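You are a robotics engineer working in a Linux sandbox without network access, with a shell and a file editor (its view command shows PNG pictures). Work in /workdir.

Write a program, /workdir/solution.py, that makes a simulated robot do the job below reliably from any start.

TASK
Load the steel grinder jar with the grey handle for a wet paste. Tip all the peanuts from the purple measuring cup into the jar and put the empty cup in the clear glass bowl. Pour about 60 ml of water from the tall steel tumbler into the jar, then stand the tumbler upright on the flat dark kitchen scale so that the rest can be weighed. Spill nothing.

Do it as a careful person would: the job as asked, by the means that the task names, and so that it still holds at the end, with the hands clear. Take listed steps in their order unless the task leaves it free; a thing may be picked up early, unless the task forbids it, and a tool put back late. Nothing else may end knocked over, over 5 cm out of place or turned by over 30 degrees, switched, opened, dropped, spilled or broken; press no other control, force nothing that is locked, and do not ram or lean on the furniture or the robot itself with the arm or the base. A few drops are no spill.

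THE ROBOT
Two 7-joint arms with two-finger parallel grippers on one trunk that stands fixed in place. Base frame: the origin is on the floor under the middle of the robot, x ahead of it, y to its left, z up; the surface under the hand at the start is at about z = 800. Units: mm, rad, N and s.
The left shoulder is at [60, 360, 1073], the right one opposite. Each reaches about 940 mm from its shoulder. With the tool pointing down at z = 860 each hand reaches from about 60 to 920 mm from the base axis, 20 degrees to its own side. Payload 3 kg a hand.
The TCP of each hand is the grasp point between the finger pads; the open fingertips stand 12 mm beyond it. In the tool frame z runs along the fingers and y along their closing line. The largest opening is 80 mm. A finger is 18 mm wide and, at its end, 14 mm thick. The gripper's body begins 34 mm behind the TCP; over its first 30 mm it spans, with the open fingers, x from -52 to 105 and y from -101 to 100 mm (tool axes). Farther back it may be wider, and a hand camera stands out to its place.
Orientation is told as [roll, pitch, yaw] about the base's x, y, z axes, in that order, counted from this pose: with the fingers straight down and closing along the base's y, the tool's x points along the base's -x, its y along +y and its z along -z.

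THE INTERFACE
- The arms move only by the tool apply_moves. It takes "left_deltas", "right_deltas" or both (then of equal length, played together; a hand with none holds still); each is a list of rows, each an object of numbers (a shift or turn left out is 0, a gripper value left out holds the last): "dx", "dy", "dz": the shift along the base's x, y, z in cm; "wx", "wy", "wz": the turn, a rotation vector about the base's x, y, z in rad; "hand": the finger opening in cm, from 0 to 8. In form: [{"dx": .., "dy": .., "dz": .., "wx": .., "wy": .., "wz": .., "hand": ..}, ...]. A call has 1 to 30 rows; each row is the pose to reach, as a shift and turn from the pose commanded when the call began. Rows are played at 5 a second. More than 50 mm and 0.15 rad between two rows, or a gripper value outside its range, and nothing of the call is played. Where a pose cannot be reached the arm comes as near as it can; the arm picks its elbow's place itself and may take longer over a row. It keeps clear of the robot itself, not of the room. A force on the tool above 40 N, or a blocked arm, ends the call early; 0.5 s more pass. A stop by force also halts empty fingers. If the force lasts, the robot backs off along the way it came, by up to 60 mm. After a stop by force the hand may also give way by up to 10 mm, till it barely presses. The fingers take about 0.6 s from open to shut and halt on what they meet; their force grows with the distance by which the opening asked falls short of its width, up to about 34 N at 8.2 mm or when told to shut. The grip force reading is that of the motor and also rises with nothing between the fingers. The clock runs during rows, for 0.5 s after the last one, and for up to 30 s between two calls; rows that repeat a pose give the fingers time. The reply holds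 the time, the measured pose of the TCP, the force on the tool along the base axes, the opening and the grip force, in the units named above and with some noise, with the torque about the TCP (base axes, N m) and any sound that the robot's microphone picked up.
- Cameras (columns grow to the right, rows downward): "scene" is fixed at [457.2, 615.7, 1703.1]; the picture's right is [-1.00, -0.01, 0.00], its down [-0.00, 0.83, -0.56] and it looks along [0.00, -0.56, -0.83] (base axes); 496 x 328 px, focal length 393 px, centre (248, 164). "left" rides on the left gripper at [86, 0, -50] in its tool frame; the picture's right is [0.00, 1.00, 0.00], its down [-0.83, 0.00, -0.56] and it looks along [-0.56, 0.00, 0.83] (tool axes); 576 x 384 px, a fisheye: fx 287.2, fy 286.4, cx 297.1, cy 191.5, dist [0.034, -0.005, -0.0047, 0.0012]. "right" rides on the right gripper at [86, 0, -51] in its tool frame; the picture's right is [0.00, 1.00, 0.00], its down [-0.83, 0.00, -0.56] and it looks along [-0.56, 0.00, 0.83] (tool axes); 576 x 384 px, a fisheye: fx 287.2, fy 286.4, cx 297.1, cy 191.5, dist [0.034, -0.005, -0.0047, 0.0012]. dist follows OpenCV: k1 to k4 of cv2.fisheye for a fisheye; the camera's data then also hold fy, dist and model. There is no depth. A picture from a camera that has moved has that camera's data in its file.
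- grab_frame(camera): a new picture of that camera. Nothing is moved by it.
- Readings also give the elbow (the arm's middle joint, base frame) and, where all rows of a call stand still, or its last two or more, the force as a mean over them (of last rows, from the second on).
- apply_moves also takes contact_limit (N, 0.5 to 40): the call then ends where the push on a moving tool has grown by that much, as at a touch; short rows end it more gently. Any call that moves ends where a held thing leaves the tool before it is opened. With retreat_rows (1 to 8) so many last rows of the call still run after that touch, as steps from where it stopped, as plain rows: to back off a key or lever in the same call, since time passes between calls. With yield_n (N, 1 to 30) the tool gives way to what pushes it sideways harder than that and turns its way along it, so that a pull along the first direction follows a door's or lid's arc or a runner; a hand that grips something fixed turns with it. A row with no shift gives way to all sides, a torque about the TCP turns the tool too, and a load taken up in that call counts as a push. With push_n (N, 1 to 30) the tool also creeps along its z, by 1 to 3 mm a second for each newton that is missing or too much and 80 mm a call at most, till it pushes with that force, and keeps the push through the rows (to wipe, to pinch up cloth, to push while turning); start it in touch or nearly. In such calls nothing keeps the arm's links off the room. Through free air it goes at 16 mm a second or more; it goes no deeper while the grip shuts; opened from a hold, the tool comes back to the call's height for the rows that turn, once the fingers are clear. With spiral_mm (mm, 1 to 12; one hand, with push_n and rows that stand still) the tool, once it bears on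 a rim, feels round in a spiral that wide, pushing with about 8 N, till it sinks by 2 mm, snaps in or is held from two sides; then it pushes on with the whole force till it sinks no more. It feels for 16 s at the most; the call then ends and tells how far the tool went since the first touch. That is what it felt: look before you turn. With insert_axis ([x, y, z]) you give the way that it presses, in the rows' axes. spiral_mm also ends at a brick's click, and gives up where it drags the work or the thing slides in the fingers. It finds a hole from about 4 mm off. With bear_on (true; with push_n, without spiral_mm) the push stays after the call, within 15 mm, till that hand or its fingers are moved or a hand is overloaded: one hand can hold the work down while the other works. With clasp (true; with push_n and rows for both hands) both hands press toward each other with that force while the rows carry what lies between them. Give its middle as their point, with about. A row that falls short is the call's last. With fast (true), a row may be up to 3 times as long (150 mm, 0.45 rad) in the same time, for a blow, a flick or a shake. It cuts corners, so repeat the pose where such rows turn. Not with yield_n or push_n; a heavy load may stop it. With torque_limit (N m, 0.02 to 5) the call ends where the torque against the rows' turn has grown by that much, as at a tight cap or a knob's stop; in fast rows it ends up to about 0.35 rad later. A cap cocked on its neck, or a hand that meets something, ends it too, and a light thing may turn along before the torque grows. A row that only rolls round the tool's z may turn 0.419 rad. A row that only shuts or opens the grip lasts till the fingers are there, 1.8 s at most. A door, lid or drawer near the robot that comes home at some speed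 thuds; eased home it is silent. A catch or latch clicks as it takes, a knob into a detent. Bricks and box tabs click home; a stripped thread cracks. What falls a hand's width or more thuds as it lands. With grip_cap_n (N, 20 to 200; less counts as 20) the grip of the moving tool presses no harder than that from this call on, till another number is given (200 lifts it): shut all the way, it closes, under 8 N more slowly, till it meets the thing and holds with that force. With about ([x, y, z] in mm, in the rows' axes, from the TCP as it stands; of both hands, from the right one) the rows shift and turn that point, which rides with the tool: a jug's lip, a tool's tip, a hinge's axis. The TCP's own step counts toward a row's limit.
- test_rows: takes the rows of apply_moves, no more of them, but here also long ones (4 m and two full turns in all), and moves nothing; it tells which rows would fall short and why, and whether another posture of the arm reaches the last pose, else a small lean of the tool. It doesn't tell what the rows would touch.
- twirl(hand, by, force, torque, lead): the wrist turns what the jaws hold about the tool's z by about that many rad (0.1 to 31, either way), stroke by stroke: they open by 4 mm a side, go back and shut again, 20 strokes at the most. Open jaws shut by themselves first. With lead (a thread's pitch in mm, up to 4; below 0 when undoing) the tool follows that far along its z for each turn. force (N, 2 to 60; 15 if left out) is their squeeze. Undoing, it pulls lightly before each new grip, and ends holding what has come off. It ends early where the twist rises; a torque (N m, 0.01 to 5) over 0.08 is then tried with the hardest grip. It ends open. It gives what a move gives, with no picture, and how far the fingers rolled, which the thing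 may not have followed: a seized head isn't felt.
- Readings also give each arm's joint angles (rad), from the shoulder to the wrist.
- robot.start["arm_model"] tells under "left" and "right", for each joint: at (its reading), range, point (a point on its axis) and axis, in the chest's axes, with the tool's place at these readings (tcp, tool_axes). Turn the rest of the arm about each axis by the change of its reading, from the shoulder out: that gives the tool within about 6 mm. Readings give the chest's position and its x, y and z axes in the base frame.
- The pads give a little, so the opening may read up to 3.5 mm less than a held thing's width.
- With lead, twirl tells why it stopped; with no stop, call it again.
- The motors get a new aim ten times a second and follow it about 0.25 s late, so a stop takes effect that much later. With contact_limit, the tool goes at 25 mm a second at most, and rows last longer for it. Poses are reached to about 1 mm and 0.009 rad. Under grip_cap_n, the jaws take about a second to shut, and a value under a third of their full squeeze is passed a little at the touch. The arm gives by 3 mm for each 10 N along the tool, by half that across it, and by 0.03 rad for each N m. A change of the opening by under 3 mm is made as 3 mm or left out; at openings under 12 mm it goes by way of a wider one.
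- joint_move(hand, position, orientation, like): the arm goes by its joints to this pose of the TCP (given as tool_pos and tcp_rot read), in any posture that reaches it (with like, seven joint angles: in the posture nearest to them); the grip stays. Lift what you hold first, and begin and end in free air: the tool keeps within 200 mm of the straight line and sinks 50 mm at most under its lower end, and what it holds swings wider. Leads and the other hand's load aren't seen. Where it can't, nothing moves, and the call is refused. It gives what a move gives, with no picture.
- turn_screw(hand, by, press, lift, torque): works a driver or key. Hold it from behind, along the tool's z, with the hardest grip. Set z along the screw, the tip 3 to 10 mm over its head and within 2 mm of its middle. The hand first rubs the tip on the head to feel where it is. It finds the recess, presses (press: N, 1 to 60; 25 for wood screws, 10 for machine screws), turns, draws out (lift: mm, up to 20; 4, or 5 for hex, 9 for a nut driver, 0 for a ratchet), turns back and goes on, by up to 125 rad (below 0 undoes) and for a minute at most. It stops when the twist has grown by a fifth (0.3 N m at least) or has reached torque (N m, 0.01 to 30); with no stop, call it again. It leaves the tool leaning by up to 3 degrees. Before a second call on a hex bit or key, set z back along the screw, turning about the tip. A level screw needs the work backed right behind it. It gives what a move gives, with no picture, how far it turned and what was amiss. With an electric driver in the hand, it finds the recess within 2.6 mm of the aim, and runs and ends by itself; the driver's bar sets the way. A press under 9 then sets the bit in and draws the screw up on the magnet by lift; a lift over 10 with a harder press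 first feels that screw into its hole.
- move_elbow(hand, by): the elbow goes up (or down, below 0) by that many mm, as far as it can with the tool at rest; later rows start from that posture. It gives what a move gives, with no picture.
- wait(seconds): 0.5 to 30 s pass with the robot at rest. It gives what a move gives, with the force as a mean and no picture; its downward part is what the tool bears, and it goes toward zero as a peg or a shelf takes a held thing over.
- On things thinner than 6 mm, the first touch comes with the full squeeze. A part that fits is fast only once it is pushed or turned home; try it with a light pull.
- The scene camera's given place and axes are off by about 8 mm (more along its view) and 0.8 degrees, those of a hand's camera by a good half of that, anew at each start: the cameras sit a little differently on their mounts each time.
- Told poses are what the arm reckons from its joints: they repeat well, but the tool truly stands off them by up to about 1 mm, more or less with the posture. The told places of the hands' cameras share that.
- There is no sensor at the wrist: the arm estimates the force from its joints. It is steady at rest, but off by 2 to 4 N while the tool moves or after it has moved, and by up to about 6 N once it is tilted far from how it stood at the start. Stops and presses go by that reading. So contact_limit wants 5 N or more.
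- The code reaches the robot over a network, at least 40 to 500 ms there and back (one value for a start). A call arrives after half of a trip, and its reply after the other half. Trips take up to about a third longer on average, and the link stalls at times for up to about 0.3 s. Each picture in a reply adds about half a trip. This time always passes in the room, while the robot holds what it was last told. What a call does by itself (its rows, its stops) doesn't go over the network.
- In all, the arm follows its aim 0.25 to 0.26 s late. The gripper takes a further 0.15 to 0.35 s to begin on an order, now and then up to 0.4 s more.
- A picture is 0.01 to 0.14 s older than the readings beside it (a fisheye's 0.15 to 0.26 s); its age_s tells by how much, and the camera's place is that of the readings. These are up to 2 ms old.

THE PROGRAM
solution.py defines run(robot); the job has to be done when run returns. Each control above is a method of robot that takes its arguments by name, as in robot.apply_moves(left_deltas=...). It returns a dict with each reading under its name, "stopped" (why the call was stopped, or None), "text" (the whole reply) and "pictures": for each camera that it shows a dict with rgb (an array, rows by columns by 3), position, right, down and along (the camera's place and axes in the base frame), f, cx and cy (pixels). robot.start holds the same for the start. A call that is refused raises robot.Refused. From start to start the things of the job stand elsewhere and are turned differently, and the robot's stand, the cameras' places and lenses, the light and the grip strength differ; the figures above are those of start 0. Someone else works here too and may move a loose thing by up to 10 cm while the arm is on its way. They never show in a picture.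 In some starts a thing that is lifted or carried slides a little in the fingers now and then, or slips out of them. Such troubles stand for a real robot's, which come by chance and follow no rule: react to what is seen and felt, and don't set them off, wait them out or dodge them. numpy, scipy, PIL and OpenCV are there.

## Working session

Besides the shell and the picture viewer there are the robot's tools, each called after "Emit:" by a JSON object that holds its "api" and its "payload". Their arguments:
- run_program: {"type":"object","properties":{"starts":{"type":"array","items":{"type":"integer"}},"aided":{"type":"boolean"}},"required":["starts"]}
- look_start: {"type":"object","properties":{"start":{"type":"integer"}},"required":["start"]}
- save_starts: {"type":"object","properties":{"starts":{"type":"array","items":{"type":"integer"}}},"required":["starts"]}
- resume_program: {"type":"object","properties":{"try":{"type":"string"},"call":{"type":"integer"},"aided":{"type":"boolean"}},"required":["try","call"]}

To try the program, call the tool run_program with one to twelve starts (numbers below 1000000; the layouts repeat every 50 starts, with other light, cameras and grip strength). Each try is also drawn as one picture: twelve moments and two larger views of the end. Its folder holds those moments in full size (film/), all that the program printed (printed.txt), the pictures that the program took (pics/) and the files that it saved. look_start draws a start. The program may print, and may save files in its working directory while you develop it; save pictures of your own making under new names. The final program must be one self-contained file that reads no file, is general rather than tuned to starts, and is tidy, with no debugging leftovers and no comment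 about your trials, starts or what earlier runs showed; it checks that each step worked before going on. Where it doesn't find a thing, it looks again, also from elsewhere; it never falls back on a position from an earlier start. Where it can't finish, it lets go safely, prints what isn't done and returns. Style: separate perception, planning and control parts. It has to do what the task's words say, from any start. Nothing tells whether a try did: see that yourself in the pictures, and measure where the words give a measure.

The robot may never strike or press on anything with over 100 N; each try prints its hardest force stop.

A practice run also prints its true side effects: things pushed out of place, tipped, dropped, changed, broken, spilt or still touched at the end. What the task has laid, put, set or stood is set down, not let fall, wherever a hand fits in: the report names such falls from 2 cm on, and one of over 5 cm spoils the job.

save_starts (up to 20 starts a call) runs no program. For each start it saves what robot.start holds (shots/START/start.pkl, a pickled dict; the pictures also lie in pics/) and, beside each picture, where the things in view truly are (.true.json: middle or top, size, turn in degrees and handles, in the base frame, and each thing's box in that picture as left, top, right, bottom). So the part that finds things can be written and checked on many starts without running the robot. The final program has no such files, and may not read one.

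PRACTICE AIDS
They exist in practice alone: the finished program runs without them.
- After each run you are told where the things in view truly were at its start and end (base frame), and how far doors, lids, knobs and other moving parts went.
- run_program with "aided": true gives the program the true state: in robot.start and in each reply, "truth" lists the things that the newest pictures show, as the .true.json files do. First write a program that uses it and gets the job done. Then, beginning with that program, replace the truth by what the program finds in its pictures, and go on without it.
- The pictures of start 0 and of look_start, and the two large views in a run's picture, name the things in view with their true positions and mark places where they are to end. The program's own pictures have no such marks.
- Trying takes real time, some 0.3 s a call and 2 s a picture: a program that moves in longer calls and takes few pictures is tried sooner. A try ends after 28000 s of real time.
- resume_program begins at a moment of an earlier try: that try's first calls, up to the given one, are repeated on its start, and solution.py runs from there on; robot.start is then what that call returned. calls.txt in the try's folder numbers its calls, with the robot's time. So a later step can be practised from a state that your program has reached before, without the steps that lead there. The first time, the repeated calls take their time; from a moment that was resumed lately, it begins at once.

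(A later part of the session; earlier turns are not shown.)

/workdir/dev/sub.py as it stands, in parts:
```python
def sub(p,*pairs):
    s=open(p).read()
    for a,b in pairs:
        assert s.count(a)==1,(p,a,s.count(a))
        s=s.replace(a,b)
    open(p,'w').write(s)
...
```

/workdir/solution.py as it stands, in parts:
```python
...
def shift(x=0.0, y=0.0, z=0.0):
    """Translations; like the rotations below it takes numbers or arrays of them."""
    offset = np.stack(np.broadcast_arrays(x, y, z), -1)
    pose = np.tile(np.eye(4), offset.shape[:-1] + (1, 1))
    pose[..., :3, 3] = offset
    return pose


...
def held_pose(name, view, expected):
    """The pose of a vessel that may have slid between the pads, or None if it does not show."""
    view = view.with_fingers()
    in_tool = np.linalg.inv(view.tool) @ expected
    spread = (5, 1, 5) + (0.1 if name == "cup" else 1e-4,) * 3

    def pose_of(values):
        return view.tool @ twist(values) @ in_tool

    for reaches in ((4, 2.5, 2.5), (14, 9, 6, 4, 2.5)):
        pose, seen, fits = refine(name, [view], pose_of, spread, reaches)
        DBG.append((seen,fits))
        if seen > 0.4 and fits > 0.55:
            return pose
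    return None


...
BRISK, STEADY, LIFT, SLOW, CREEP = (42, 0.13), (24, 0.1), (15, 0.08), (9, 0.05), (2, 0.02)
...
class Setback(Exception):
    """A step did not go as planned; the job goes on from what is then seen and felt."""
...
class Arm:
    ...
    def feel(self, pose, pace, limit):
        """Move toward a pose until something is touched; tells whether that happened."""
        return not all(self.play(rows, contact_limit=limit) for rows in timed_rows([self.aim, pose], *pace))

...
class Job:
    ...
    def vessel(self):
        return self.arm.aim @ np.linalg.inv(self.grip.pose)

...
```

```bash
cd /workdir && cat src/c_planning.py
```

```text
# ======================================================================================
# Planning
# ======================================================================================

CARRY_HEIGHT = TABLE + 140.0  # of a vessel's foot: above everything that it passes over
JUMP_HEIGHT = TABLE + 310.0  # the least height of the tool for moves by the joints
DISH_TOP = TABLE + 60.0  # the arm stays over dishes that take no part in the job,
APPLIANCE_TOP = TABLE + 195.0  # and over the appliances at the back of the counter
GOAL = {"cup": "bowl", "tumbler": "scale"}
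# For each tilt in degrees, the lip's place beyond the jar's middle and over its rim. Peanuts are
# let out low so that nothing jumps; water runs back under the lip, so that reaches far in.
LIP_PATH = {
    "cup": [(0, 0, 49), (30, 6, 35), (60, 10, -20), (70, 6, -21), (100, 4, -15), (110, 4, -10), (120, 4, 0)],
    "tumbler": [(0, 0, 109), (20, 0, 103), (40, 0, 84), (50, 0, 61), (60, 0, 44), (70, 0, 31), (80, 0, 20)]}
FULL_TILT = {name: path[-1][0] * DEG for name, path in LIP_PATH.items()}
STAGES = np.linspace(0, 1, 13)  # the shares of the full tilt at which a pour is planned
FLOWING = slice(6, 11)  # the stages in which most comes out
SWING_TILT = {"cup": 50 * DEG, "tumbler": 35 * DEG}
LAG = 14.0  # the water that is still about to flow when a pour is cut off
YAWS = np.arange(0, 360, 15) * DEG
REGRASP_COST = 3.0
USELESS = 100.0
STRETCHED = 0.47  # elbow angle of the straight arm


class Chain:
    """Kinematics of one arm, for many postures at once."""

    def __init__(self, model, chest):
        self.reference = np.array(model["at"])
        self.low, self.high = np.array(model["range"]).T
        self.points = apply(chest, np.array(model["point"]))
        axes = np.array(model["axis"]) @ chest[:3, :3].T
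        self.axes = axes / np.linalg.norm(axes, axis=1, keepdims=True)
        self.skew = np.array([np.cross(np.eye(3), axis) for axis in self.axes])
        tool_turn = Rotation.from_matrix(np.array(model["tool_axes"]).T).as_rotvec()
        self.tool = chest @ twist(np.r_[model["tcp"], tool_turn])
        self.shoulder = self.points[0]
        self.side = np.sign(self.shoulder[1])
        self.rest_pose = shift(270, 670 * self.side, TABLE + 420) @ turn_z(np.pi + 0.95 * self.side) @ leaning(0)
        self.rest = self.solve(self.rest_pose[None])[0][0]
        self.missed = []  # tool poses that the arm has fallen short of

    def forward(self, q):
        """Tool poses, and points on and directions of the joint axes."""
        angle = (q - self.reference)[..., None, None]
        turns = np.eye(3) + np.sin(angle) * self.skew + (1 - np.cos(angle)) * (self.skew @ self.skew)
        links = np.tile(np.eye(4), (len(q), 7, 1, 1))
        links[..., :3, :3] = turns
        links[..., :3, 3] = self.points - np.einsum("njab,jb->nja", turns, self.points)
        for j in range(1, 7):
            links[:, j] = links[:, j - 1] @ links[:, j]
        points = np.einsum("njab,jb->nja", links[..., :3, :3], self.points) + links[..., :3, 3]
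        axes = np.einsum("njab,jb->nja", links[..., :3, :3], self.axes)
        return links[:, 6] @ self.tool, points, axes

    def step(self, q, goals):
        """The least change of the joints toward the goals, as the robot itself makes it."""
        tool, points, axes = self.forward(q)
        turn = Rotation.from_matrix(goals[:, :3, :3] @ tool[:, :3, :3].transpose(0, 2, 1)).as_rotvec()
        error = np.hstack([(goals[:, :3, 3] - tool[:, :3, 3]) / 1000, turn])
        columns = np.concatenate([np.cross(axes, tool[:, None, :3, 3] - points) / 1000, axes], 2)
        normal = columns.transpose(0, 2, 1) @ columns + 5e-5 * np.eye(6)
        change = (columns @ np.linalg.solve(normal, error[..., None]))[..., 0]
        change /= np.maximum(1, np.abs(change).max(1, keepdims=True) / 0.5)
        return q + change, np.linalg.norm(error * [1000, 1000, 1000, 200, 200, 200], axis=1)

    def wrist_turn(self, poses):
        """About where the last joint stands when the tool has the heading of these poses."""
        reach = poses[..., :2, 3] - self.shoulder[:2]
        turn = self.side * (heading(poses) - np.arctan2(reach[..., 1], reach[..., 0]))
        middle = (self.low[6] + self.high[6]) / 2
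        return middle + wrap(turn - middle)

    def solve(self, goals, swing=0.0):
        """Postures with the elbow up, and swung aside, that reach the goals, and their misses."""
        reach = goals[:, :2, 3] - self.shoulder[:2]
        q = np.tile([0.0, 0.3, 0.0, 1.9, 0.0, 1.0, 0.0], (len(goals), 1))
        q[:, 0] = -self.side * np.arctan2(reach[:, 1], reach[:, 0]) - swing
        q[:, 2] = swing
        q[:, 6] = self.wrist_turn(goals)
        for _ in range(16):
            q, miss = self.step(np.clip(q, self.low, self.high), goals)
        return q, miss

    def aloft(self, pose):
        """A tool pose raised to where the hand can swing freely, and drawn in if it is far out."""
        rise = max(JUMP_HEIGHT - pose[2, 3], 0)
        out = pose[:2, 3] - self.shoulder[:2]
        reach = np.linalg.norm(out)
        return shift(*(-out / reach * np.clip(reach - 600, 0, rise / 2)), rise) @ pose

    def spheres(self, q):
        """Centres and radii of spheres that cover the wrist, the forearm and the elbow."""
        tool, points, axes = self.forward(q)
        tcp, along = tool[:, :3, 3], tool[:, :3, 2]
        elbow, wrist, across = points[:, 3], points[:, 5], axes[:, 5]
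        centres = [tcp - 135 * along, tcp - 185 * along, tcp - 235 * along, wrist,
                   wrist + 70 * across, wrist - 70 * across,
                   0.7 * wrist + 0.3 * elbow, 0.35 * wrist + 0.65 * elbow, elbow]
        return np.stack(centres, 1), np.array([50.0, 52, 52, 62, 52, 52, 75, 70, 95])


def shortfall(value, least, ample):
    """A cost that is 0 from `ample` on, rises to 1 at `least`, and is infinite below that."""
    return np.where(value < least, np.inf, np.clip((ample - value) / (ample - least), 0, 1) ** 2)


def cylinder_gap(points, centre, radius, top):
    out = np.linalg.norm(points[..., :2] - centre, axis=-1) - radius
    up = points[..., 2] - top
    return np.hypot(np.maximum(out, 0), np.maximum(up, 0)) + np.minimum(np.maximum(out, up), 0)


def surface_points(things, without):
    return np.vstack([apply(pose, SURFACE[name]) for name, pose in things.items()
                      if name not in without])


def least_gap(poses, points, gap_of, within):
    """For each pose the least gap between the points and a shape that rides on the pose."""
    flat = poses.reshape(-1, 4, 4)
    near = np.linalg.norm(points - flat[:, None, :3, 3], axis=-1) < within
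    gaps = np.full(near.shape, 60.0)
    gaps[near] = gap_of(apply(np.linalg.inv(flat), points)[near].T.astype(np.float32))
    return gaps.min(1).reshape(poses.shape[:-2])


def hand_bottom(tools, opening):
    return apply(tools, box_corners(hand_boxes(opening)))[..., 2].min(-1)


def hand_gap(tools, opening, points):
    boxes = hand_boxes(opening).astype(np.float32)

    def gap_of(local):
        return np.sqrt(np.min([((local - np.clip(local, low, high)) ** 2).sum(0)
                               for low, high in boxes[..., None]], 0))

    return np.minimum(least_gap(tools, points, gap_of, 190), 2 * (hand_bottom(tools, opening) - TABLE) - 10)


def vessel_gap(name, poses, points):
    radius, height = RIM[name]

    def gap_of(local):
        wall = np.interp(local[2], (0, height), (FOOT[name], radius))
        out = np.maximum(np.hypot(local[0], local[1]) - wall, 0)
        return np.hypot(out, local[2] - np.clip(local[2], 0, height))

    return least_gap(poses, points, gap_of, height + 70)


def raised(poses, height=CARRY_HEIGHT):
    """A vessel upright at a height, over where these poses have it."""
    return shift(poses[..., 0, 3], poses[..., 1, 3], height) @ turn_z(heading(poses))


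def straight(starts, ends, count):
    """Poses from start to end (the start left out) that keep the end's orientation."""
    share = np.linspace(0, 1, count + 1)[1:, None]
    path = np.repeat(ends[..., None, :, :], count, -3)
    path[..., :3, 3] += (1 - share) * (starts - ends)[..., None, :3, 3]
    return path


def timed_rows(poses, step, turn):
    """The rows of as many calls as a path needs; each call starts and ends gently."""
    spans = [max(np.linalg.norm(move) / step, np.linalg.norm(angle) / turn, 1e-6)
             for move, angle in map(difference, poses, poses[1:])]
    marks = np.r_[0, np.cumsum(spans)]
    calls = int(np.ceil(marks[-1] / 27))
    count = int(np.ceil(marks[-1] / calls)) + 2
    speed = np.minimum(np.minimum(np.arange(1, count + 1), np.arange(count, 0, -1)), 3)
    for call in range(calls):
        places = np.interp((call + np.cumsum(speed) / speed.sum()) * marks[-1] / calls, marks, range(len(poses)))
        firsts = np.minimum(places.astype(int), len(spans) - 1)
        yield [blend(poses[k], poses[k + 1], place - k) for k, place in zip(firsts, places)]


def survey_poses(side, ahead, aside):
    """Tool poses that show one half of the table from different sides and heights."""
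    return [shift(x + ahead, side * (y + aside), TABLE + z) @ turn_z(side * yaw * DEG) @ leaning(lean * DEG)
            for x, y, z, yaw, lean in [(650, 170, 320, 250, 28), (520, 270, 340, 180, 24), (520, 130, 170, 95, 34)]]


def differ(name, a, b, by):
    """Whether two poses of a thing lie more than so many mm apart, in any way that matters."""
    marks = np.array({"cup": [(28, 0, 35), (-50, 0, 31)], "tumbler": [(0, 0, 0), (0, 0, 94)],
                      "jar": [(0, 0, 0), (60, 0, 0)]}.get(name, [(0, 0, 0)]), float)
    return np.linalg.norm(apply(a, marks) - apply(b, marks), axis=1).max() > by


def tilt_that_keeps(volume):
    tilts = np.arange(88, 4, -1) * DEG
    return np.interp(volume, [water_kept(tilt) for tilt in tilts], tilts)


def water_stroke(start, end):
    """The tilts, row by row, of one pour that is cut off before the stream thins to a dribble."""
    count = int(np.clip((end - start) / (1.2 * DEG), 4, 21))
    return np.r_[np.linspace(start, end, count + 1)[1:], [end] * 4, end - np.array([3, 8, 13, 17, 19]) * DEG]


def pour_poses(name, jar, way, tilts):
    """Poses of a vessel that is tilted with its lip over the jar.

    A way holds the direction of the pour, the place of the lip on the rim, the angle by which
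    the vessel swings round the jar before anything flows, and extra height for each stage.
    With a swing goes a passing roll of the hand; both keep the wrist near the robot.
    """
    radius, height = RIM[name]
    direction, lip, swing = np.moveaxis(way[..., :3], -1, 0)[..., None]
    extra = way[..., 3:] @ [np.interp(tilts / FULL_TILT[name], STAGES, unit) for unit in np.eye(len(STAGES))]
    direction = direction - swing * np.clip(1 - tilts / SWING_TILT[name], 0, 1)
    lip = lip + 0.3 * swing * np.clip((SWING_TILT[name] + 10 * DEG - tilts) / (25 * DEG), 0, 1)
    marks, ahead, over_rim = np.transpose(LIP_PATH[name])
    ahead, over_rim = np.interp(tilts / DEG, marks, ahead), np.interp(tilts / DEG, marks, over_rim)
    return (shift(jar[0, 3], jar[1, 3], TABLE + RIM["jar"][1] + 2 + over_rim + extra)
            @ turn_z(direction) @ shift(ahead) @ turn_y(tilts) @ shift(-radius, 0, -height) @ turn_z(-lip))


@dataclass(eq=False)
class Grip:
    pose: np.ndarray  # of the tool, in the vessel's frame
    width: float  # of the vessel between the pads
    cost: float = 0.0
    pours: bool = True  # the others only serve to set the vessel down in a handier way

    @property
    def opening(self):
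        return min(self.width + 23, OPEN)


@dataclass
class Options:
    """Alternatives for one step: the vessel's path from carrying height on, and a cost."""
    paths: np.ndarray
    costs: np.ndarray
    ways: np.ndarray

    def best(self, count=None, costs=None):
        costs = self.costs if costs is None else costs
        keep = np.argsort(costs)[:np.isfinite(costs).sum()][:count]
        return Options(self.paths[keep], self.costs[keep], self.ways[keep])


@dataclass
class Route:
    """How a held vessel is brought to a step, and the step itself."""
    cost: float
    transit: np.ndarray
    path: np.ndarray
    way: np.ndarray
    posture: np.ndarray  # at the end of the transit


@dataclass
class Pick:
    cost: float
    side: str
    vessel: np.ndarray
    grip: Grip
    posture: np.ndarray  # with the hand at carrying height over the vessel


def cup_grip(lean, yaw, pours):
    """The cup is taken by its body: its thin handle pivots between the pads and works loose."""
    pose = shift(z=33 if pours else 30) @ turn_z(yaw * DEG) @ leaning(lean * DEG)
    return Grip(pose, 57.0, abs(np.sin(yaw * DEG)), pours)


def wall_grip(lean, place, facing):
    """With one finger inside, the cup can be lifted out of a tight corner."""
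    pose = turn_z(place * DEG) @ shift(27.5, 0, 36.5) @ turn_z(facing * DEG) @ leaning(lean * DEG)
    return Grip(pose, 4.0, 3.0, False)


GRIPS = {
    "cup": [cup_grip(lean, yaw, True) for lean, yaw in product((36, 28), (0, -20, 20))]
    + [cup_grip(lean, yaw, False) for lean, yaw in product((18, 0), (0, -25, 25, 180, 155, 205))]
    + [wall_grip(*angles) for angles in product((36, 10), (-100, -70, -40, 40, 70, 100), (-90, 90))],
    "tumbler": [Grip(shift(z=81) @ leaning(34 * DEG), 70.0)]}


def pour_options(name, grip, things):
    lips = np.arange(-60, 61, 20) * DEG
    between_fingers = np.cos(lips - heading(grip.pose @ leaning(0))) > np.cos(65 * DEG)
    ways = lattice(YAWS, lips[between_fingers], np.array([0, -100, 100]) * DEG, *[[0]] * len(STAGES))
    tilts = STAGES * FULL_TILT[name]
    points = surface_points(things, [name, "scale"])

    def gap(poses):
        tools = poses @ grip.pose
        return np.min([vessel_gap(name, poses, points) + 1, hand_gap(tools, grip.width, points),
                       hand_bottom(tools, grip.width) - TABLE - 20], 0)

    lowest, extra = pour_poses(name, things["jar"], ways, tilts), ways[:, 3:]
    tight = np.ones(extra.shape, bool)
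    while tight.any() and extra.max() < 60:
        tight[tight] = gap(shift(z=extra[tight]) @ lowest[tight]) < 7.5
        extra[tight] += 2.5
    ways = ways[~tight.any(1)]
    between = pour_poses(name, things["jar"], ways, (tilts[1:] + tilts[:-1]) / 2)
    extra = ways[:, 3:][:, FLOWING].mean(1)
    costs = extra / 4 + (extra / 9) ** 2 + shortfall(gap(between).min(1), 5, 7)
    costs += (ways[:, 1] / {"cup": 40 * DEG, "tumbler": 20 * DEG}[name]) ** 2
    costs += np.abs(ways[:, 2]) * {"cup": 0.2, "tumbler": 1.0}[name]
    poses = pour_poses(name, things["jar"], ways, tilts)
    return Options(np.concatenate([raised(poses[:, :1]), poses], 1), costs, ways).best()


def set_down_options(grip, ends, costs, points):
    """Options that lower a vessel straight down to one of the given poses, clear of the points."""
    tops = raised(ends)
    above = shift(z=CARRY_HEIGHT - ends[:, 2, 3]) @ ends
    halfway = np.array([blend(top, end, 0.5) for top, end in zip(tops, above)]).reshape(-1, 4, 4)
    paths = np.concatenate([np.stack([tops, halfway, above], 1), straight(above, ends, 5)], 1)
    gaps = hand_gap(paths[:, -3:] @ grip.pose, grip.opening, points).min(1)
    return Options(paths, costs + 1.5 * shortfall(gaps, 4, 16), ends).best()


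def goal_options(name, grip, things):
    """The tumbler stands on the pan, the cup on the bowl's floor.

    The hand is wider than the bowl; rolled a little and off the middle, one end of it dips in.
    """
    if name == "tumbler":
        ends = things["scale"] @ shift(PAN_OFFSET, 0, SCALE_HEIGHT) @ turn_z(YAWS)
        costs = np.zeros(len(ends))
    else:
        yaw, side, lean = lattice(YAWS, (-1, 1), (0, 12, 24)).T
        lowest = np.interp(lean, (0, 12, 24), (45, 50, 60))
        tools = (things["bowl"] @ turn_z(yaw) @ shift(lean, 25 * side, lowest)
                 @ turn_x(10 * DEG * side) @ leaning(lean * DEG))
        ends = tools @ np.linalg.inv(grip.pose)
        over_floor = apply(ends, ring(FOOT["cup"], 0, 24))[..., 2].min(1) - TABLE - BOWL_FLOOR
        ends[:, 2, 3] -= np.minimum(over_floor, 0)
        costs = (np.maximum(over_floor, 0) / 10) ** 2 + 4 * (1 - ends[:, 2, 2])
    return set_down_options(grip, ends, costs, surface_points(things, [name, GOAL[name]]))


def at_goal(name, things):
    return np.linalg.norm((things[name] - things[GOAL[name]])[:2, 3]) < 60


def table_places(name, things, home):
    """Poses, turned any way, that are clear of the other things about where the vessel first stood."""
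    if name == "tumbler":
        return things[name] @ turn_z(YAWS)
    places = np.concatenate([home @ shift(-back) @ turn_z(YAWS) @ shift(ahead)
                             for back, ahead in ((0, 0), (34, 34), (50, 0))])
    own = apply(places, SURFACE[name])
    others = surface_points(things, [name])
    gaps = np.linalg.norm(own[:, :, None, :2] - others[:, :2], axis=-1).min((1, 2))
    toward_edge = places[:, 0, 3] < min(home[0, 3] - 1, TABLE_FRONT)
    return np.concatenate([[things[name]], places[(gaps >= 15) & ~toward_edge]])


def price(pick, costs):
    """Of a pick with its steps; for a later step that is too awkward the vessel can be taken anew."""
    return pick.cost + costs[0] + sum(min(cost, REGRASP_COST + 1) for cost in costs[1:])


class Planner:
    """Weighs whole motions by playing them on the arm model, among things that stand still."""

    def __init__(self, chains, things, homes):
        self.chains, self.things, self.homes = chains, dict(things), things | homes
        self.resting = {side: chain.spheres(chain.rest[None]) for side, chain in chains.items()}
        self.options = cache(lambda step, name, grip: step(name, grip, self.things))
        self.shortlist = cache(self.shortlist)

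    def arm_gap(self, side, q):
        """The least gap between the arm's links and the room or the rest of the robot."""
        centres, radii = self.chains[side].spheres(q)
        from_jar = centres[..., :2] - self.things["jar"][:2, 3]
        outside = np.stack([35 - from_jar[..., 0], 180 - np.abs(from_jar[..., 1]),
                            centres[..., 2] - APPLIANCE_TOP])
        gaps = np.minimum(centres[..., 2] - DISH_TOP, np.linalg.norm(np.maximum(outside, 0), axis=0))
        for name, pose in self.things.items():
            for x, radius, height in FOOTPRINT[name]:
                middle = pose[:2, 3] + x * pose[:2, 0]
                gaps = np.minimum(gaps, cylinder_gap(centres, middle, radius, TABLE + height))
        for other, chain in self.chains.items():
            column = cylinder_gap(centres, chain.shoulder[:2], 110, chain.shoulder[2] + 60)
            gaps[:, :6] = np.minimum(gaps, column)[:, :6]
            if other != side:
                others, sizes = self.resting[other]
                apart = np.linalg.norm(centres[:, :, None] - others[:, None], axis=-1) - sizes - 45
                gaps = np.minimum(gaps, apart.min(2))
        return (gaps - radii).min(1)

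    def play(self, side, q, tools, slack=1.0):
        """Follow a tool path from each posture; gives the last postures and the costs."""
        chain = self.chains[side]
        q = np.array(np.broadcast_to(q, (len(tools), 7)))
        worst, travel = np.zeros(len(q)), np.zeros(len(q))
        for goals in tools.swapaxes(0, 1):
            live = np.flatnonzero(np.isfinite(worst))
            if not len(live):
                break
            new = q[live]
            for _ in range(3):
                new, miss = chain.step(new, goals[live])
            jump = np.abs(new - q[live])
            margin = np.minimum(new - chain.low, chain.high - new).min(1)
            cost = (shortfall(-miss, -3, -2) + shortfall(-jump[:, :6].max(1), -0.6, -0.25)
                    + 2 * shortfall(margin, 0.02 + 0.08 * slack, 0.35)
                    + 2 * shortfall(new[:, 3] - STRETCHED, 0.1 + 0.2 * slack, 0.75)
                    + 2 * shortfall(self.arm_gap(side, new), 8 * slack, 50)
                    + sum(4.0 * (pose_gap(goals[live], pose) < 70) for pose in chain.missed))
            worst[live] = np.maximum(worst[live], cost)
            travel[live] += np.linalg.norm(jump, axis=1)
            q[live] = new
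        return q, worst + 0.1 * travel

    def fresh_starts(self, side, tools):
        """The best posture from which to follow each tool path, and the cost of doing so."""
        swings = np.repeat([0.0, 0.6, -0.6], len(tools))
        paths = np.concatenate([tools] * 3)
        postures, miss = self.chains[side].solve(paths[:, 0], swings)
        costs = np.where(miss < 1, 0.2 * np.abs(swings), np.inf)
        costs[miss < 1] += self.play(side, postures[miss < 1], paths[miss < 1], 0.5)[1]
        best = costs.reshape(3, -1).argmin(0) * len(tools) + np.arange(len(tools))
        return postures[best], costs[best]

    def shortlist(self, side, step, name, grip):
        """The options of a step that suit an arm best, and what the best costs at the least."""
        options = self.options(step, name, grip)
        if not len(options.costs):
            return options, np.inf
        costs = options.costs + self.fresh_starts(side, options.paths @ grip.pose)[1]
        return options.best(30, costs), costs.min()

    def transits(self, side, q, start, ends, grip, detour):
        """Upright carries; with a detour the vessel is turned at an easy distance from the shoulder."""
        chain = self.chains[side]
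        here, there = start[:2, 3] - chain.shoulder[:2], ends[:, :2, 3] - chain.shoulder[:2]
        sweep = wrap(np.arctan2(there[:, 1], there[:, 0]) - np.arctan2(here[1], here[0]))
        expected = sweep + chain.side * (chain.wrist_turn(ends @ grip.pose) - q[6])
        turn = expected + wrap(heading(ends) - heading(start) - expected)
        share = np.linspace(0, 1, 21)[1:]
        middle = (here + there) / 2
        if detour:
            middle *= 540 / np.linalg.norm(middle, axis=1, keepdims=True)
        knots = (0, 0.25, 0.75, 1) if detour else (0, 0.5, 0.5, 1)
        weights = [np.interp(share, knots, w)[:, None] for w in ((1, 0, 0, 0), (0, 1, 1, 0), (0, 0, 0, 1))]
        place = (chain.shoulder[:2] + weights[0] * here + weights[1] * middle[:, None]
                 + weights[2] * there[:, None])
        turned = np.interp(share, knots, (0, 0.05, 0.95, 1)) if detour else share
        righting = np.array([blend(np.linalg.inv(raised(start)) @ start, np.eye(4), min(4 * done, 1)) for done in share])
        return (shift(place[..., 0], place[..., 1], CARRY_HEIGHT)
                @ turn_z(heading(start) + turn[:, None] * turned) @ righting)

    def route(self, side, q, start, grip, options, slack=1.0):
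        """The best route to one of the options for a vessel at carrying height, if there is one."""
        if not len(options.costs):
            return None
        transits = np.concatenate([self.transits(side, q, start, options.paths[:, 0], grip, detour)
                                   for detour in (False, True)])
        which = np.tile(np.arange(len(options.costs)), 2)
        postures, costs = self.play(side, q, transits @ grip.pose, slack)
        costs += options.costs[which] + np.repeat([0, 0.2], len(options.costs))
        live = np.isfinite(costs)
        costs[live] += self.play(side, postures[live], options.paths[which[live], 1:] @ grip.pose, slack)[1]
        k = costs.argmin()
        if not np.isfinite(costs[k]):
            return None
        return Route(costs[k], transits[k], options.paths[which[k]], options.ways[which[k]], postures[k])

    def picks(self, name, places, grips):
        """The feasible ways to pick a vessel up from any of these places."""
        descents = np.concatenate([raised(places)[:, None], straight(raised(places), places, 5)], 1)
        points = surface_points(self.things, [name])
        found = []
        for grip in grips:
            tools = descents @ grip.pose
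            costs = grip.cost + 3 * shortfall(hand_gap(tools[:, 2:], grip.opening, points).min(1), 4, 20)
            clear = np.flatnonzero(np.isfinite(costs))
            for side in self.chains if len(clear) else ():
                found += [Pick(costs[k] + cost, side, places[k], grip, posture)
                          for k, posture, cost in zip(clear, *self.fresh_starts(side, tools[clear]))
                          if np.isfinite(cost)]
        return sorted(found, key=lambda pick: pick.cost)

    def pouring_picks(self, name, places, steps):
        """The picks that may do for the steps, the most promising first."""
        def estimate(pick):
            return price(pick, [self.shortlist(pick.side, step, name, pick.grip)[1] for step in steps])

        picks = self.picks(name, places, [grip for grip in GRIPS[name] if grip.pours])
        return sorted((pick for pick in picks if np.isfinite(estimate(pick))), key=estimate)

    def rehearse(self, name, pick, steps):
        """What a pick and the steps after it cost when they are played one after the other."""
        q, start, costs = pick.posture, raised(pick.vessel), []
        for step in steps:
            route = self.route(pick.side, q, start, pick.grip, self.shortlist(pick.side, step, name, pick.grip)[0])
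            costs.append(route.cost if route else np.inf)
            if not route:
                break
            q, start = route.posture, route.path[0]
        return price(pick, costs)

    def regrasp_places(self, name, steps):
        """Places on the table, and what the steps cost from each; a place that is of no use costs much."""
        places = table_places(name, self.things, self.homes[name])
        costs, tries = np.full(len(places), USELESS), np.zeros(len(places))
        for pick in self.pouring_picks(name, places, steps) if name == "cup" else ():
            k = pose_gap(places, pick.vessel).argmin()
            if costs[k] == USELESS and tries[k] < 2:
                costs[k] = min(self.rehearse(name, pick, steps), USELESS)
                tries[k] += 1
        return places, costs

    def best_pick(self, name, steps):
        """How to take a vessel for the steps that are left, and whether only to turn it first."""
        place = self.things[name] @ turn_z(YAWS if name == "tumbler" else YAWS[:1])
        rehearsed = ((self.rehearse(name, pick, steps), pick, False) for pick in self.pouring_picks(name, place, steps))
        choices = list(islice((choice for choice in rehearsed if choice[0] < USELESS), 6))
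        if name == "cup" and all(cost > REGRASP_COST + 3 for cost, _, _ in choices):
            places = self.regrasp_places(name, steps)
            for pick in self.picks(name, place, GRIPS[name])[:10]:
                options = set_down_options(pick.grip, *places, surface_points(self.things, [name]))
                route = self.route(pick.side, pick.posture, raised(pick.vessel), pick.grip, options)
                if route and route.cost < USELESS:
                    choices.append((REGRASP_COST + pick.cost + route.cost, pick, True))
        return min(choices, key=lambda choice: choice[0], default=(np.inf, None, False))[1:]

    def viewpoints(self, side, q, tool):
        """Tool poses above and around this one that the arm can reach with the tool as it is turned."""
        level = shift(*tool[:3, 3]) @ turn_z(heading(tool))
        offsets = [(60, 0, 110), (150, 0, 70), (0, 120, 70), (0, -120, 70), (-100, 0, 70), (0, 0, 60)]
        poses = level @ shift(*np.transpose(offsets)) @ np.linalg.inv(level) @ tool
        return poses[np.isfinite(self.play(side, q, straight(tool, poses, 6), 0.0)[1])]
```

```bash
cd /workdir && cat src/d_control.py; cat dev/sub.py
```

```text
# ======================================================================================
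# Control
# ======================================================================================

# Paces, in mm and rad a row
BRISK, STEADY, LIFT, SLOW, CREEP = (42, 0.13), (24, 0.1), (15, 0.08), (9, 0.05), (2, 0.02)
TASKS = {"cup": ["tipping the peanuts into the jar", "putting the cup in the bowl"],
         "tumbler": ["pouring the water into the jar", "standing the tumbler on the scale"]}


class Setback(Exception):
    """A step did not go as planned; the job goes on from what is then seen and felt."""


class Missing(Setback):
    """A thing has to be sought on the whole table."""


class Failure(Exception):
    """The job cannot be finished."""


class Arm:
    """One arm with its gripper, its camera and its latest readings."""

    def __init__(self, robot, side, chain):
        self.robot, self.side, self.chain = robot, side, chain
        self.mount, self.white = np.zeros(6), None
        self.read(robot.start)
        self.aim = self.pose

    def read(self, reply):
        turn = Rotation.from_euler("xyz", reply[f"{self.side}_tcp_rot"]).as_rotvec()
        self.pose = twist(np.r_[reply[f"{self.side}_tool_pos"], turn]) @ TOOL_DOWN
        self.joints = np.array(reply[f"{self.side}_joint angles"])
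        self.width = reply[f"{self.side}_width"]

    def play(self, poses, opening=None, **limits):
        """Play one call; tells whether it ran to its end."""
        rows = []
        for pose in poses:
            move, turn = difference(self.aim, pose)
            rows.append(dict(zip(("dx", "dy", "dz", "wx", "wy", "wz"), np.r_[move / 10, turn].tolist())))
            if opening is not None:
                rows[-1]["hand"] = float(opening) / 10
        reply = self.robot.apply_moves(**{f"{self.side}_deltas": rows}, **limits)
        self.read(reply)
        move, turn = difference(self.pose, poses[-1])
        arrived = np.linalg.norm(move) < 6 and np.linalg.norm(turn) < 0.05
        self.aim = poses[-1] if arrived and not reply["stopped"] else self.pose
        if not arrived and not reply["stopped"]:
            self.chain.missed.append(poses[-1])
            raise Setback(f"the {self.side} arm fell short of its aim")
        return not reply["stopped"]

    def move(self, poses, pace, opening=None):
        for rows in timed_rows([self.aim, *poses], *pace):
            if not self.play(rows, opening):
                raise Setback(f"the {self.side} arm was stopped")

    def feel(self, pose, pace, limit):
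        """Move toward a pose until something is touched; tells whether that happened."""
        return not all(self.play(rows, contact_limit=limit) for rows in timed_rows([self.aim, pose], *pace))

    def set_opening(self, opening):
        self.play([self.aim] * 2, opening)

    def rise(self, height, pace):
        if self.aim[2, 3] < height - 1:
            self.move([shift(z=height - self.aim[2, 3]) @ self.aim], pace)

    def jump(self, posture):
        """Go by the joints to a posture, at a height at which the hand can swing freely."""
        low = self.chain.forward(posture[None])[0][0]
        high = self.chain.aloft(low)
        for pose in straight(low, high, 12):
            posture = self.chain.step(posture[None], pose[None])[0][0]
        if np.abs(posture - self.joints).max() < 0.02:
            return
        self.rise(CARRY_HEIGHT, STEADY)
        if self.aim[2, 3] < JUMP_HEIGHT - 5:
            self.move([self.chain.aloft(self.aim)], BRISK)
        orientation = Rotation.from_matrix((high @ TOOL_DOWN)[:3, :3]).as_euler("xyz")
        self.read(self.robot.joint_move(hand=self.side, position=high[:3, 3].tolist(),
                                        orientation=orientation.tolist(), like=posture.tolist()))
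        self.aim = self.pose
        if distance(self.pose, high) > 10:
            raise Setback(f"the {self.side} arm did not reach its posture")

    def take_posture(self, posture):
        """Bring the empty hand to a posture and open it; a jump that is refused is made in two."""
        try:
            self.jump(posture)
        except self.robot.Refused:
            self.jump((self.joints + posture) / 2)
            self.jump(posture)
        goal = self.chain.forward(posture[None])[0][0]
        if distance(self.aim, goal) > 5 or self.width < OPEN - 4:
            self.move([goal], BRISK, OPEN)

    def pause(self, seconds):
        self.read(self.robot.wait(seconds=seconds))

    def look(self):
        self.pause(0.7)
        picture = self.robot.grab_frame(camera=self.side)["pictures"][self.side]
        view = View(picture, self.pose, self.width, self.mount, self.white)
        self.white = view.white
        return view


class Job:
    """The steps of the job, with what is known of the things and of the vessel in the hand."""

    def __init__(self, robot):
        chest = shift(*robot.start["chest position"])
        chest[:3, :3] = np.transpose(robot.start["chest axes"])
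        self.chains = {side: Chain(robot.start["arm_model"][side], chest) for side in ("right", "left")}
        self.arms = {side: Arm(robot, side, chain) for side, chain in self.chains.items()}
        self.arm = self.arms["left"]  # the one at work; the other rests aside
        self.calibrated = set()
        self.things = {}
        self.homes = {}  # where each vessel stood when it was first picked up
        self.steps = {name: [pour_options, goal_options] for name in ("cup", "tumbler")}
        self.name = "cup"  # the vessel whose turn it is
        self.grip = None
        self.trail = []  # the tool's poses at carrying height since the vessel was picked up
        self.way_in = []  # its poses in the motion under way
        self.first_volume = None

    @property
    def vessel(self):
        return self.arm.aim @ np.linalg.inv(self.grip.pose)

    def planner(self):
        return Planner(self.chains, self.things, self.homes)

    def carry(self, poses, pace):
        self.arm.move(list(np.array(poses) @ self.grip.pose), pace)

    def travel(self, transit, path):
        """Carry the vessel to the start of a path, and keep note of the way back."""
        self.way_in = [self.arm.aim, *(transit @ self.grip.pose)]
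        self.carry(transit, STEADY)
        self.trail += self.way_in
        self.way_in = [self.arm.aim, *(shift(z=8) @ path[1:] @ self.grip.pose)]

    def change_to(self, side):
        if self.arm.side != side:
            self.arm.take_posture(self.arm.chain.rest)
            self.arm = self.arms[side]

    # ---- looking

    def survey(self):
        """Look over the table with both empty hands, from other places if something is missing."""
        wanted = [name for name in SURFACE if self.steps.get(name) != []]
        views, found = [], {}
        for offset in ((0, 0), (30, -110), (-70, 110)):
            for side, arm in self.arms.items():
                self.change_to(side)
                first, *others = survey_poses(arm.chain.side, *offset)
                arm.take_posture(arm.chain.solve(first[None])[0][0])
                own = [arm.look()]
                for pose in others:
                    arm.move([pose], BRISK)
                    own.append(arm.look())
                mount = arm.mount if side in self.calibrated else calibrate(own, arm.mount)
                if mount is not None:
                    arm.mount = mount
                    self.calibrated.add(side)
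                    views += own
            if len(self.calibrated) == len(self.arms):
                found.update({name: locate(name, views) for name in wanted if found.get(name) is None})
                if all(pose is not None for pose in found.values()):
                    self.things = found
                    return
        raise Failure("did not find the " + ", ".join(name for name in wanted if found.get(name) is None))

    def beside_vessel(self, view):
        return view.without(self.name, self.vessel) if self.grip else view

    def seek(self, name):
        """Look for a thing from several places around the hand; tells whether it was found."""
        home, views, pose = self.arm.aim, [], None
        for viewpoint in self.planner().viewpoints(self.arm.side, self.arm.joints, home):
            self.arm.move([viewpoint], STEADY)
            views.append(self.beside_vessel(self.arm.look()))
            self.arm.move([home], STEADY)
            pose = locate(name, views, self.things[name])
            if pose is not None:
                self.things[name] = pose
                break
        return pose is not None

    def take_stock(self, target):
        """From carrying height, see whether the things and the held vessel are still as planned."""
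        view = self.arm.look()
        before = dict(self.things)
        slid = self.grip and self.check_hold(view)
        view = self.beside_vessel(view)
        for name in before:
            if self.grip and name == self.name:
                continue
            pose, gone = confirm(name, view, before[name])
            if name == target and pose is not None:
                self.things[name] = pose
            elif (gone or name == target) and not self.seek(name) and name == target:
                raise Missing(f"the {name} is not where it was")
        changed = [name for name in before if differ(name, before[name], self.things[name], 14)]
        if changed or slid:
            raise Setback(f"the {changed[0]} has been moved" if changed else f"the {self.name} has slid")

    def check_hold(self, view):
        """Take note of how the vessel sits in the fingers; tells whether it has slid far."""
        if not self.holding():
            raise Setback("the fingers are empty")
        if not self.grip.pours:
            return False
        expected = view.tool @ np.linalg.inv(self.grip.pose)
        pose = held_pose(self.name, view, expected)
        if pose is None:
            raise Setback(f"the {self.name} does not show in the fingers")
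        if differ(self.name, expected, pose, 4):
            self.grip = replace(self.grip, pose=np.linalg.inv(pose) @ view.tool)
        return differ(self.name, expected, pose, 8)

    def holding(self):
        return self.grip is not None and self.arm.width > 2

    # ---- picking up and setting down

    def pick_up(self):
        name = self.name
        pick, only_to_turn = self.planner().best_pick(name, self.steps[name])
        if pick is None:
            raise Failure(f"found no safe way to handle the {name}")
        self.change_to(pick.side)
        arm, grip = self.arm, pick.grip
        arm.take_posture(pick.posture)
        self.take_stock(name)

        def grasp():
            place = self.things[name]
            return standing(*place[:2, 3], heading(place if name == "cup" else pick.vessel)) @ grip.pose

        def aim_anew():
            pose = confirm(name, arm.look().with_fingers(), self.things[name])[0]
            if pose is None:
                raise Setback(f"the {name} is no longer under the hand")
            self.things[name] = pose

        arm.move([shift(z=58) @ grasp()], STEADY)
        aim_anew()
        arm.move([shift(z=42) @ grasp()], SLOW, grip.opening)
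        if arm.feel(grasp(), (5, 0.02), 9):
            raise Setback(f"the hand met something on its way down to the {name}")
        arm.set_opening(0)
        if abs(arm.width - grip.width) > 6:
            arm.set_opening(grip.opening)
            raise Setback(f"the fingers did not close on the {name}")
        self.homes.setdefault(name, self.things[name])
        self.grip = replace(grip, pours=not only_to_turn)
        self.trail = [raised(self.vessel) @ grip.pose]
        self.way_in = self.trail[:]
        arm.move(self.way_in, LIFT)

    def set_down(self, path, beyond=5.0):
        """Lower the vessel along a path, and so far beyond it, until it touches, and let go."""
        end = path[-1]
        self.carry([*path[:3], shift(z=45) @ end], STEADY)
        if self.check_hold(self.arm.look()):
            raise Setback(f"the {self.name} has slid")
        self.carry([shift(z=12) @ end], SLOW)
        for _ in range(3):
            self.arm.feel(shift(z=-beyond) @ end @ self.grip.pose, CREEP, 5)
            if self.vessel[2, 3] < end[2, 3] + 5:
                break
        self.things[self.name] = standing(*end[:2, 3], heading(end))
        self.let_go()

    def let_go(self):
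        self.arm.set_opening(min(self.grip.width + 13, OPEN))
        self.grip = None
        self.arm.rise(self.arm.aim[2, 3] + 100, LIFT)

    def put_back(self, planner):
        """Stand the vessel on the table again, if possible turned so that it can be taken in a better way."""
        options = set_down_options(self.grip, *planner.regrasp_places(self.name, self.steps[self.name]),
                                   surface_points(self.things, [self.name]))
        route = planner.route(self.arm.side, self.arm.joints, self.vessel, self.grip, options, 0.3)
        transit, path = (route.transit, route.path) if route else self.way_home()
        self.travel(transit, path)
        self.take_stock(None)
        self.set_down(path)

    def way_home(self):
        """The carries since the vessel was picked up, backward, and its path down to the table."""
        transit = np.array(self.trail[::-1]) @ np.linalg.inv(self.grip.pose)
        return transit, raised(transit[-1], np.array([CARRY_HEIGHT] * 3 + [TABLE]))

    def put_away(self, route):
        goal = GOAL[self.name]
        planned = self.things[goal]
        self.take_stock(goal)
        path = shift(*difference(planned, self.things[goal])[0]) @ route.path
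        self.set_down(path, 5.0 if goal == "scale" else 0.0)
        for _ in range(3):
            view = self.arm.look()
            if cup_shows_in(view, self.things[goal]) if goal == "bowl" else tumbler_shows_at(view, path[-1]):
                return
            self.arm.rise(self.arm.aim[2, 3] + 25, LIFT)
        raise Missing(f"the {self.name} does not show in its place")

    # ---- pouring

    def tilt(self, way, start, end, pace):
        tilts = np.linspace(start, end, 2 + int(abs(end - start) / (4 * DEG)))
        self.carry(pour_poses(self.name, self.things["jar"], way, tilts), pace)

    def check_before_flow(self):
        view = self.arm.look()
        if self.check_hold(view):
            raise Setback(f"the {self.name} has slid")
        if confirm("jar", self.beside_vessel(view), self.things["jar"])[1]:
            raise Setback("the jar is no longer under the lip")

    def pour_peanuts(self, way):
        safe, full = SWING_TILT["cup"], FULL_TILT["cup"]
        self.tilt(way, 0, safe, LIFT)
        self.check_before_flow()
        self.tilt(way, safe, full, SLOW)
        self.carry(pour_poses("cup", self.things["jar"], way, full - np.tile([7, 0], 2) * DEG), BRISK)
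        self.tilt(way, full, 0, STEADY)
        view = self.arm.look()
        self.check_hold(view)
        if peanuts_show(view, self.vessel):
            raise Setback("there are still peanuts in the cup")

    def water_left(self):
        for _ in range(3):
            view = self.arm.look()
            measured = measure_water(view, self.vessel)
            if measured:
                self.grip = replace(self.grip, pose=np.linalg.inv(measured[0]) @ view.tool)
                return measured[1]
            self.arm.rise(self.arm.aim[2, 3] + 12, SLOW)
        raise Setback("the water's level does not show")

    def pour_water(self, way):
        """Tilt to where the tumbler holds just what is to stay in it, measure, and top up."""
        volume = self.water_left()
        if self.first_volume is None:
            self.first_volume = volume
        rest = max(self.first_volume - DOSE, water_kept(FULL_TILT["tumbler"]) + 1)
        end = min(tilt_that_keeps(rest - LAG), FULL_TILT["tumbler"])
        for _ in range(4):
            if volume < rest + 6:
                break
            safe = max(tilt_that_keeps(volume) - 7 * DEG, 0)
            self.tilt(way, 0, safe, (12, 4 * DEG))
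            self.check_before_flow()
            stroke = water_stroke(safe, end)
            if not self.arm.play(pour_poses("tumbler", self.things["jar"], way, stroke) @ self.grip.pose):
                raise Setback("the pour was stopped")
            self.tilt(way, stroke[-1], 0, (12, 4 * DEG))
            volume = self.water_left()
            end = min(end + tilt_that_keeps(rest) - tilt_that_keeps(volume - LAG / 2), FULL_TILT["tumbler"])
        print(f"Poured {self.first_volume - volume:.0f} ml of water.")
        if self.first_volume - volume < DOSE - 10:
            raise Failure("too little water came out")

    # ---- the whole job

    def advance(self):
        """Do the next thing that the vessel needs."""
        steps = self.steps[self.name]
        if not self.things:
            return self.survey()
        if not self.grip and steps == [goal_options] and at_goal(self.name, self.things):
            del self.things[self.name]
            return steps.pop(0)
        if not self.grip:
            return self.pick_up()
        planner = self.planner()
        route = self.grip.pours and planner.route(self.arm.side, self.arm.joints, self.vessel, self.grip,
                                                  steps[0](self.name, self.grip, self.things), 0.3)
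        if not route:
            return self.put_back(planner)
        self.travel(route.transit, route.path)
        if steps[0] is goal_options:
            return self.put_away(route)
        self.take_stock("jar")
        (self.pour_peanuts if self.name == "cup" else self.pour_water)(route.way)
        steps.pop(0)
        return self.carry([raised(self.vessel)], STEADY)

    def recover(self, start_afresh):
        """Come back to carrying height; a vessel that is still held goes back the way it came."""
        self.arm.pause(1.0)
        if self.holding():
            reached = pose_gap(np.array(self.way_in), self.arm.pose).argmin()
            self.arm.move(self.way_in[reached::-1], LIFT)
            if start_afresh:
                self.grip = replace(self.grip, pours=False)
                self.put_back(self.planner())
        elif self.grip:
            print(f"The {self.name} has slipped out of the fingers.")
            self.things[self.name] = standing(*self.vessel[:2, 3], heading(self.vessel))
            above, self.grip = raised(self.vessel) @ self.grip.pose, None
            self.arm.move([above], LIFT)
            self.arm.set_opening(OPEN)
            start_afresh = not self.seek(self.name)
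        else:
            self.arm.rise(CARRY_HEIGHT + 40, LIFT)
        if start_afresh:
            self.things = {}

    def work(self):
        setback, in_a_row = None, 0
        for _ in range(50):
            if not self.steps["cup"]:
                self.name = "tumbler"
            if not self.steps[self.name]:
                return
            try:
                if setback:
                    self.recover(isinstance(setback, Missing) or in_a_row % 4 == 0)
                self.advance()
                setback, in_a_row = None, 0
            except (Setback, self.arm.robot.Refused) as error:
                print(f"Trying anew: {error}.")
                setback, in_a_row = error, in_a_row + 1
        raise Failure("too many setbacks")

    def finish(self):
        """Stand whatever is still held where it was picked up, and take the hand clear."""
        if self.holding():
            self.recover(False)
            transit, path = self.way_home()
            self.carry([*transit, shift(z=25) @ path[-1]], LIFT)
            self.arm.feel(shift(z=-10) @ path[-1] @ self.grip.pose, CREEP, 6)
            self.let_go()
        self.arm.take_posture(self.arm.chain.rest)


def run(robot):
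    job = Job(robot)
    try:
        job.work()
    except Failure as error:
        print(f"Stopping: {error}.")
    finally:
        try:
            job.finish()
        except (Setback, robot.Refused) as error:
            print(f"Could not take the hand clear: {error}.")
    undone = [task for name, tasks in TASKS.items() for task in tasks[len(tasks) - len(job.steps[name]):]]
    print("Not done: " + "; ".join(undone) + "." if undone else "The job is done.")
def sub(p,*pairs):
    s=open(p).read()
    for a,b in pairs:
        assert s.count(a)==1,(p,a,s.count(a))
        s=s.replace(a,b)
    open(p,'w').write(s)
A,B,C,D=['/workdir/src/'+n+'.py' for n in('a_geometry','b_perception','c_planning','d_control')]
```

```bash
cd /workdir/dev && python3 - <<'EOF'
from sub import *
sub(D,
('''        for _ in range(3):
            self.arm.feel(shift(z=-beyond) @ end @ self.grip.pose, CREEP, 5)
            if self.vessel[2, 3] < end[2, 3] + 5:
                break
''','''        for _ in range(3):
            touched = self.arm.feel(shift(z=-beyond) @ end @ self.grip.pose, CREEP, 5)
            if self.vessel[2, 3] < end[2, 3] + 5:
                break
        if beyond and not touched:
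            raise Setback(f"nothing was felt under the {self.name}")
'''))
sub(C,('"""The cup is taken by its body: its thin handle pivots between the pads and works loose."""',
       '"""The cup is taken by its body, which gives the pads more hold than its thin handle."""'))
sub(B,('if seen > 0.4 and fits > 0.55:','if seen > 0.35 and fits > 0.55:'))
EOF
cat > /workdir/dev/final.sh <<'EOF'
cd /workdir
python3 - <<'PY'
import glob,re
parts=[]
for p in sorted(glob.glob('src/[a-d]_*.py')):
    parts.append(''.join(l for l in open(p) if 'DBG' not in l).strip('\n'))
s='\n\n\n'.join(parts)+'\n'
compile(s,'s','exec')
open('solution.py','w').write(s)
print(len(s.splitlines()),'lines; longest',max(map(len,s.splitlines())))
for i,l in enumerate(s.splitlines(),1):
    if len(l)>120: print(i,len(l),l)
PY
python3 -m pyflakes solution.py 2>&1 | head
python3 -m pycodestyle --max-line-length=120 solution.py 2>&1 | head
grep -n -i -E "DBG|truth|open\(|pickle|imwrite|\.save|debug|trial run|start [0-9]" solution.py
EOF
sh /workdir/dev/final.sh
```

```text
1592 lines; longest 121
1045 121         righting = np.array([blend(np.linalg.inv(raised(start)) @ start, np.eye(4), min(4 * done, 1)) for done in share])
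python3.13: No module named pyflakes
python3.13: No module named pycodestyle
```

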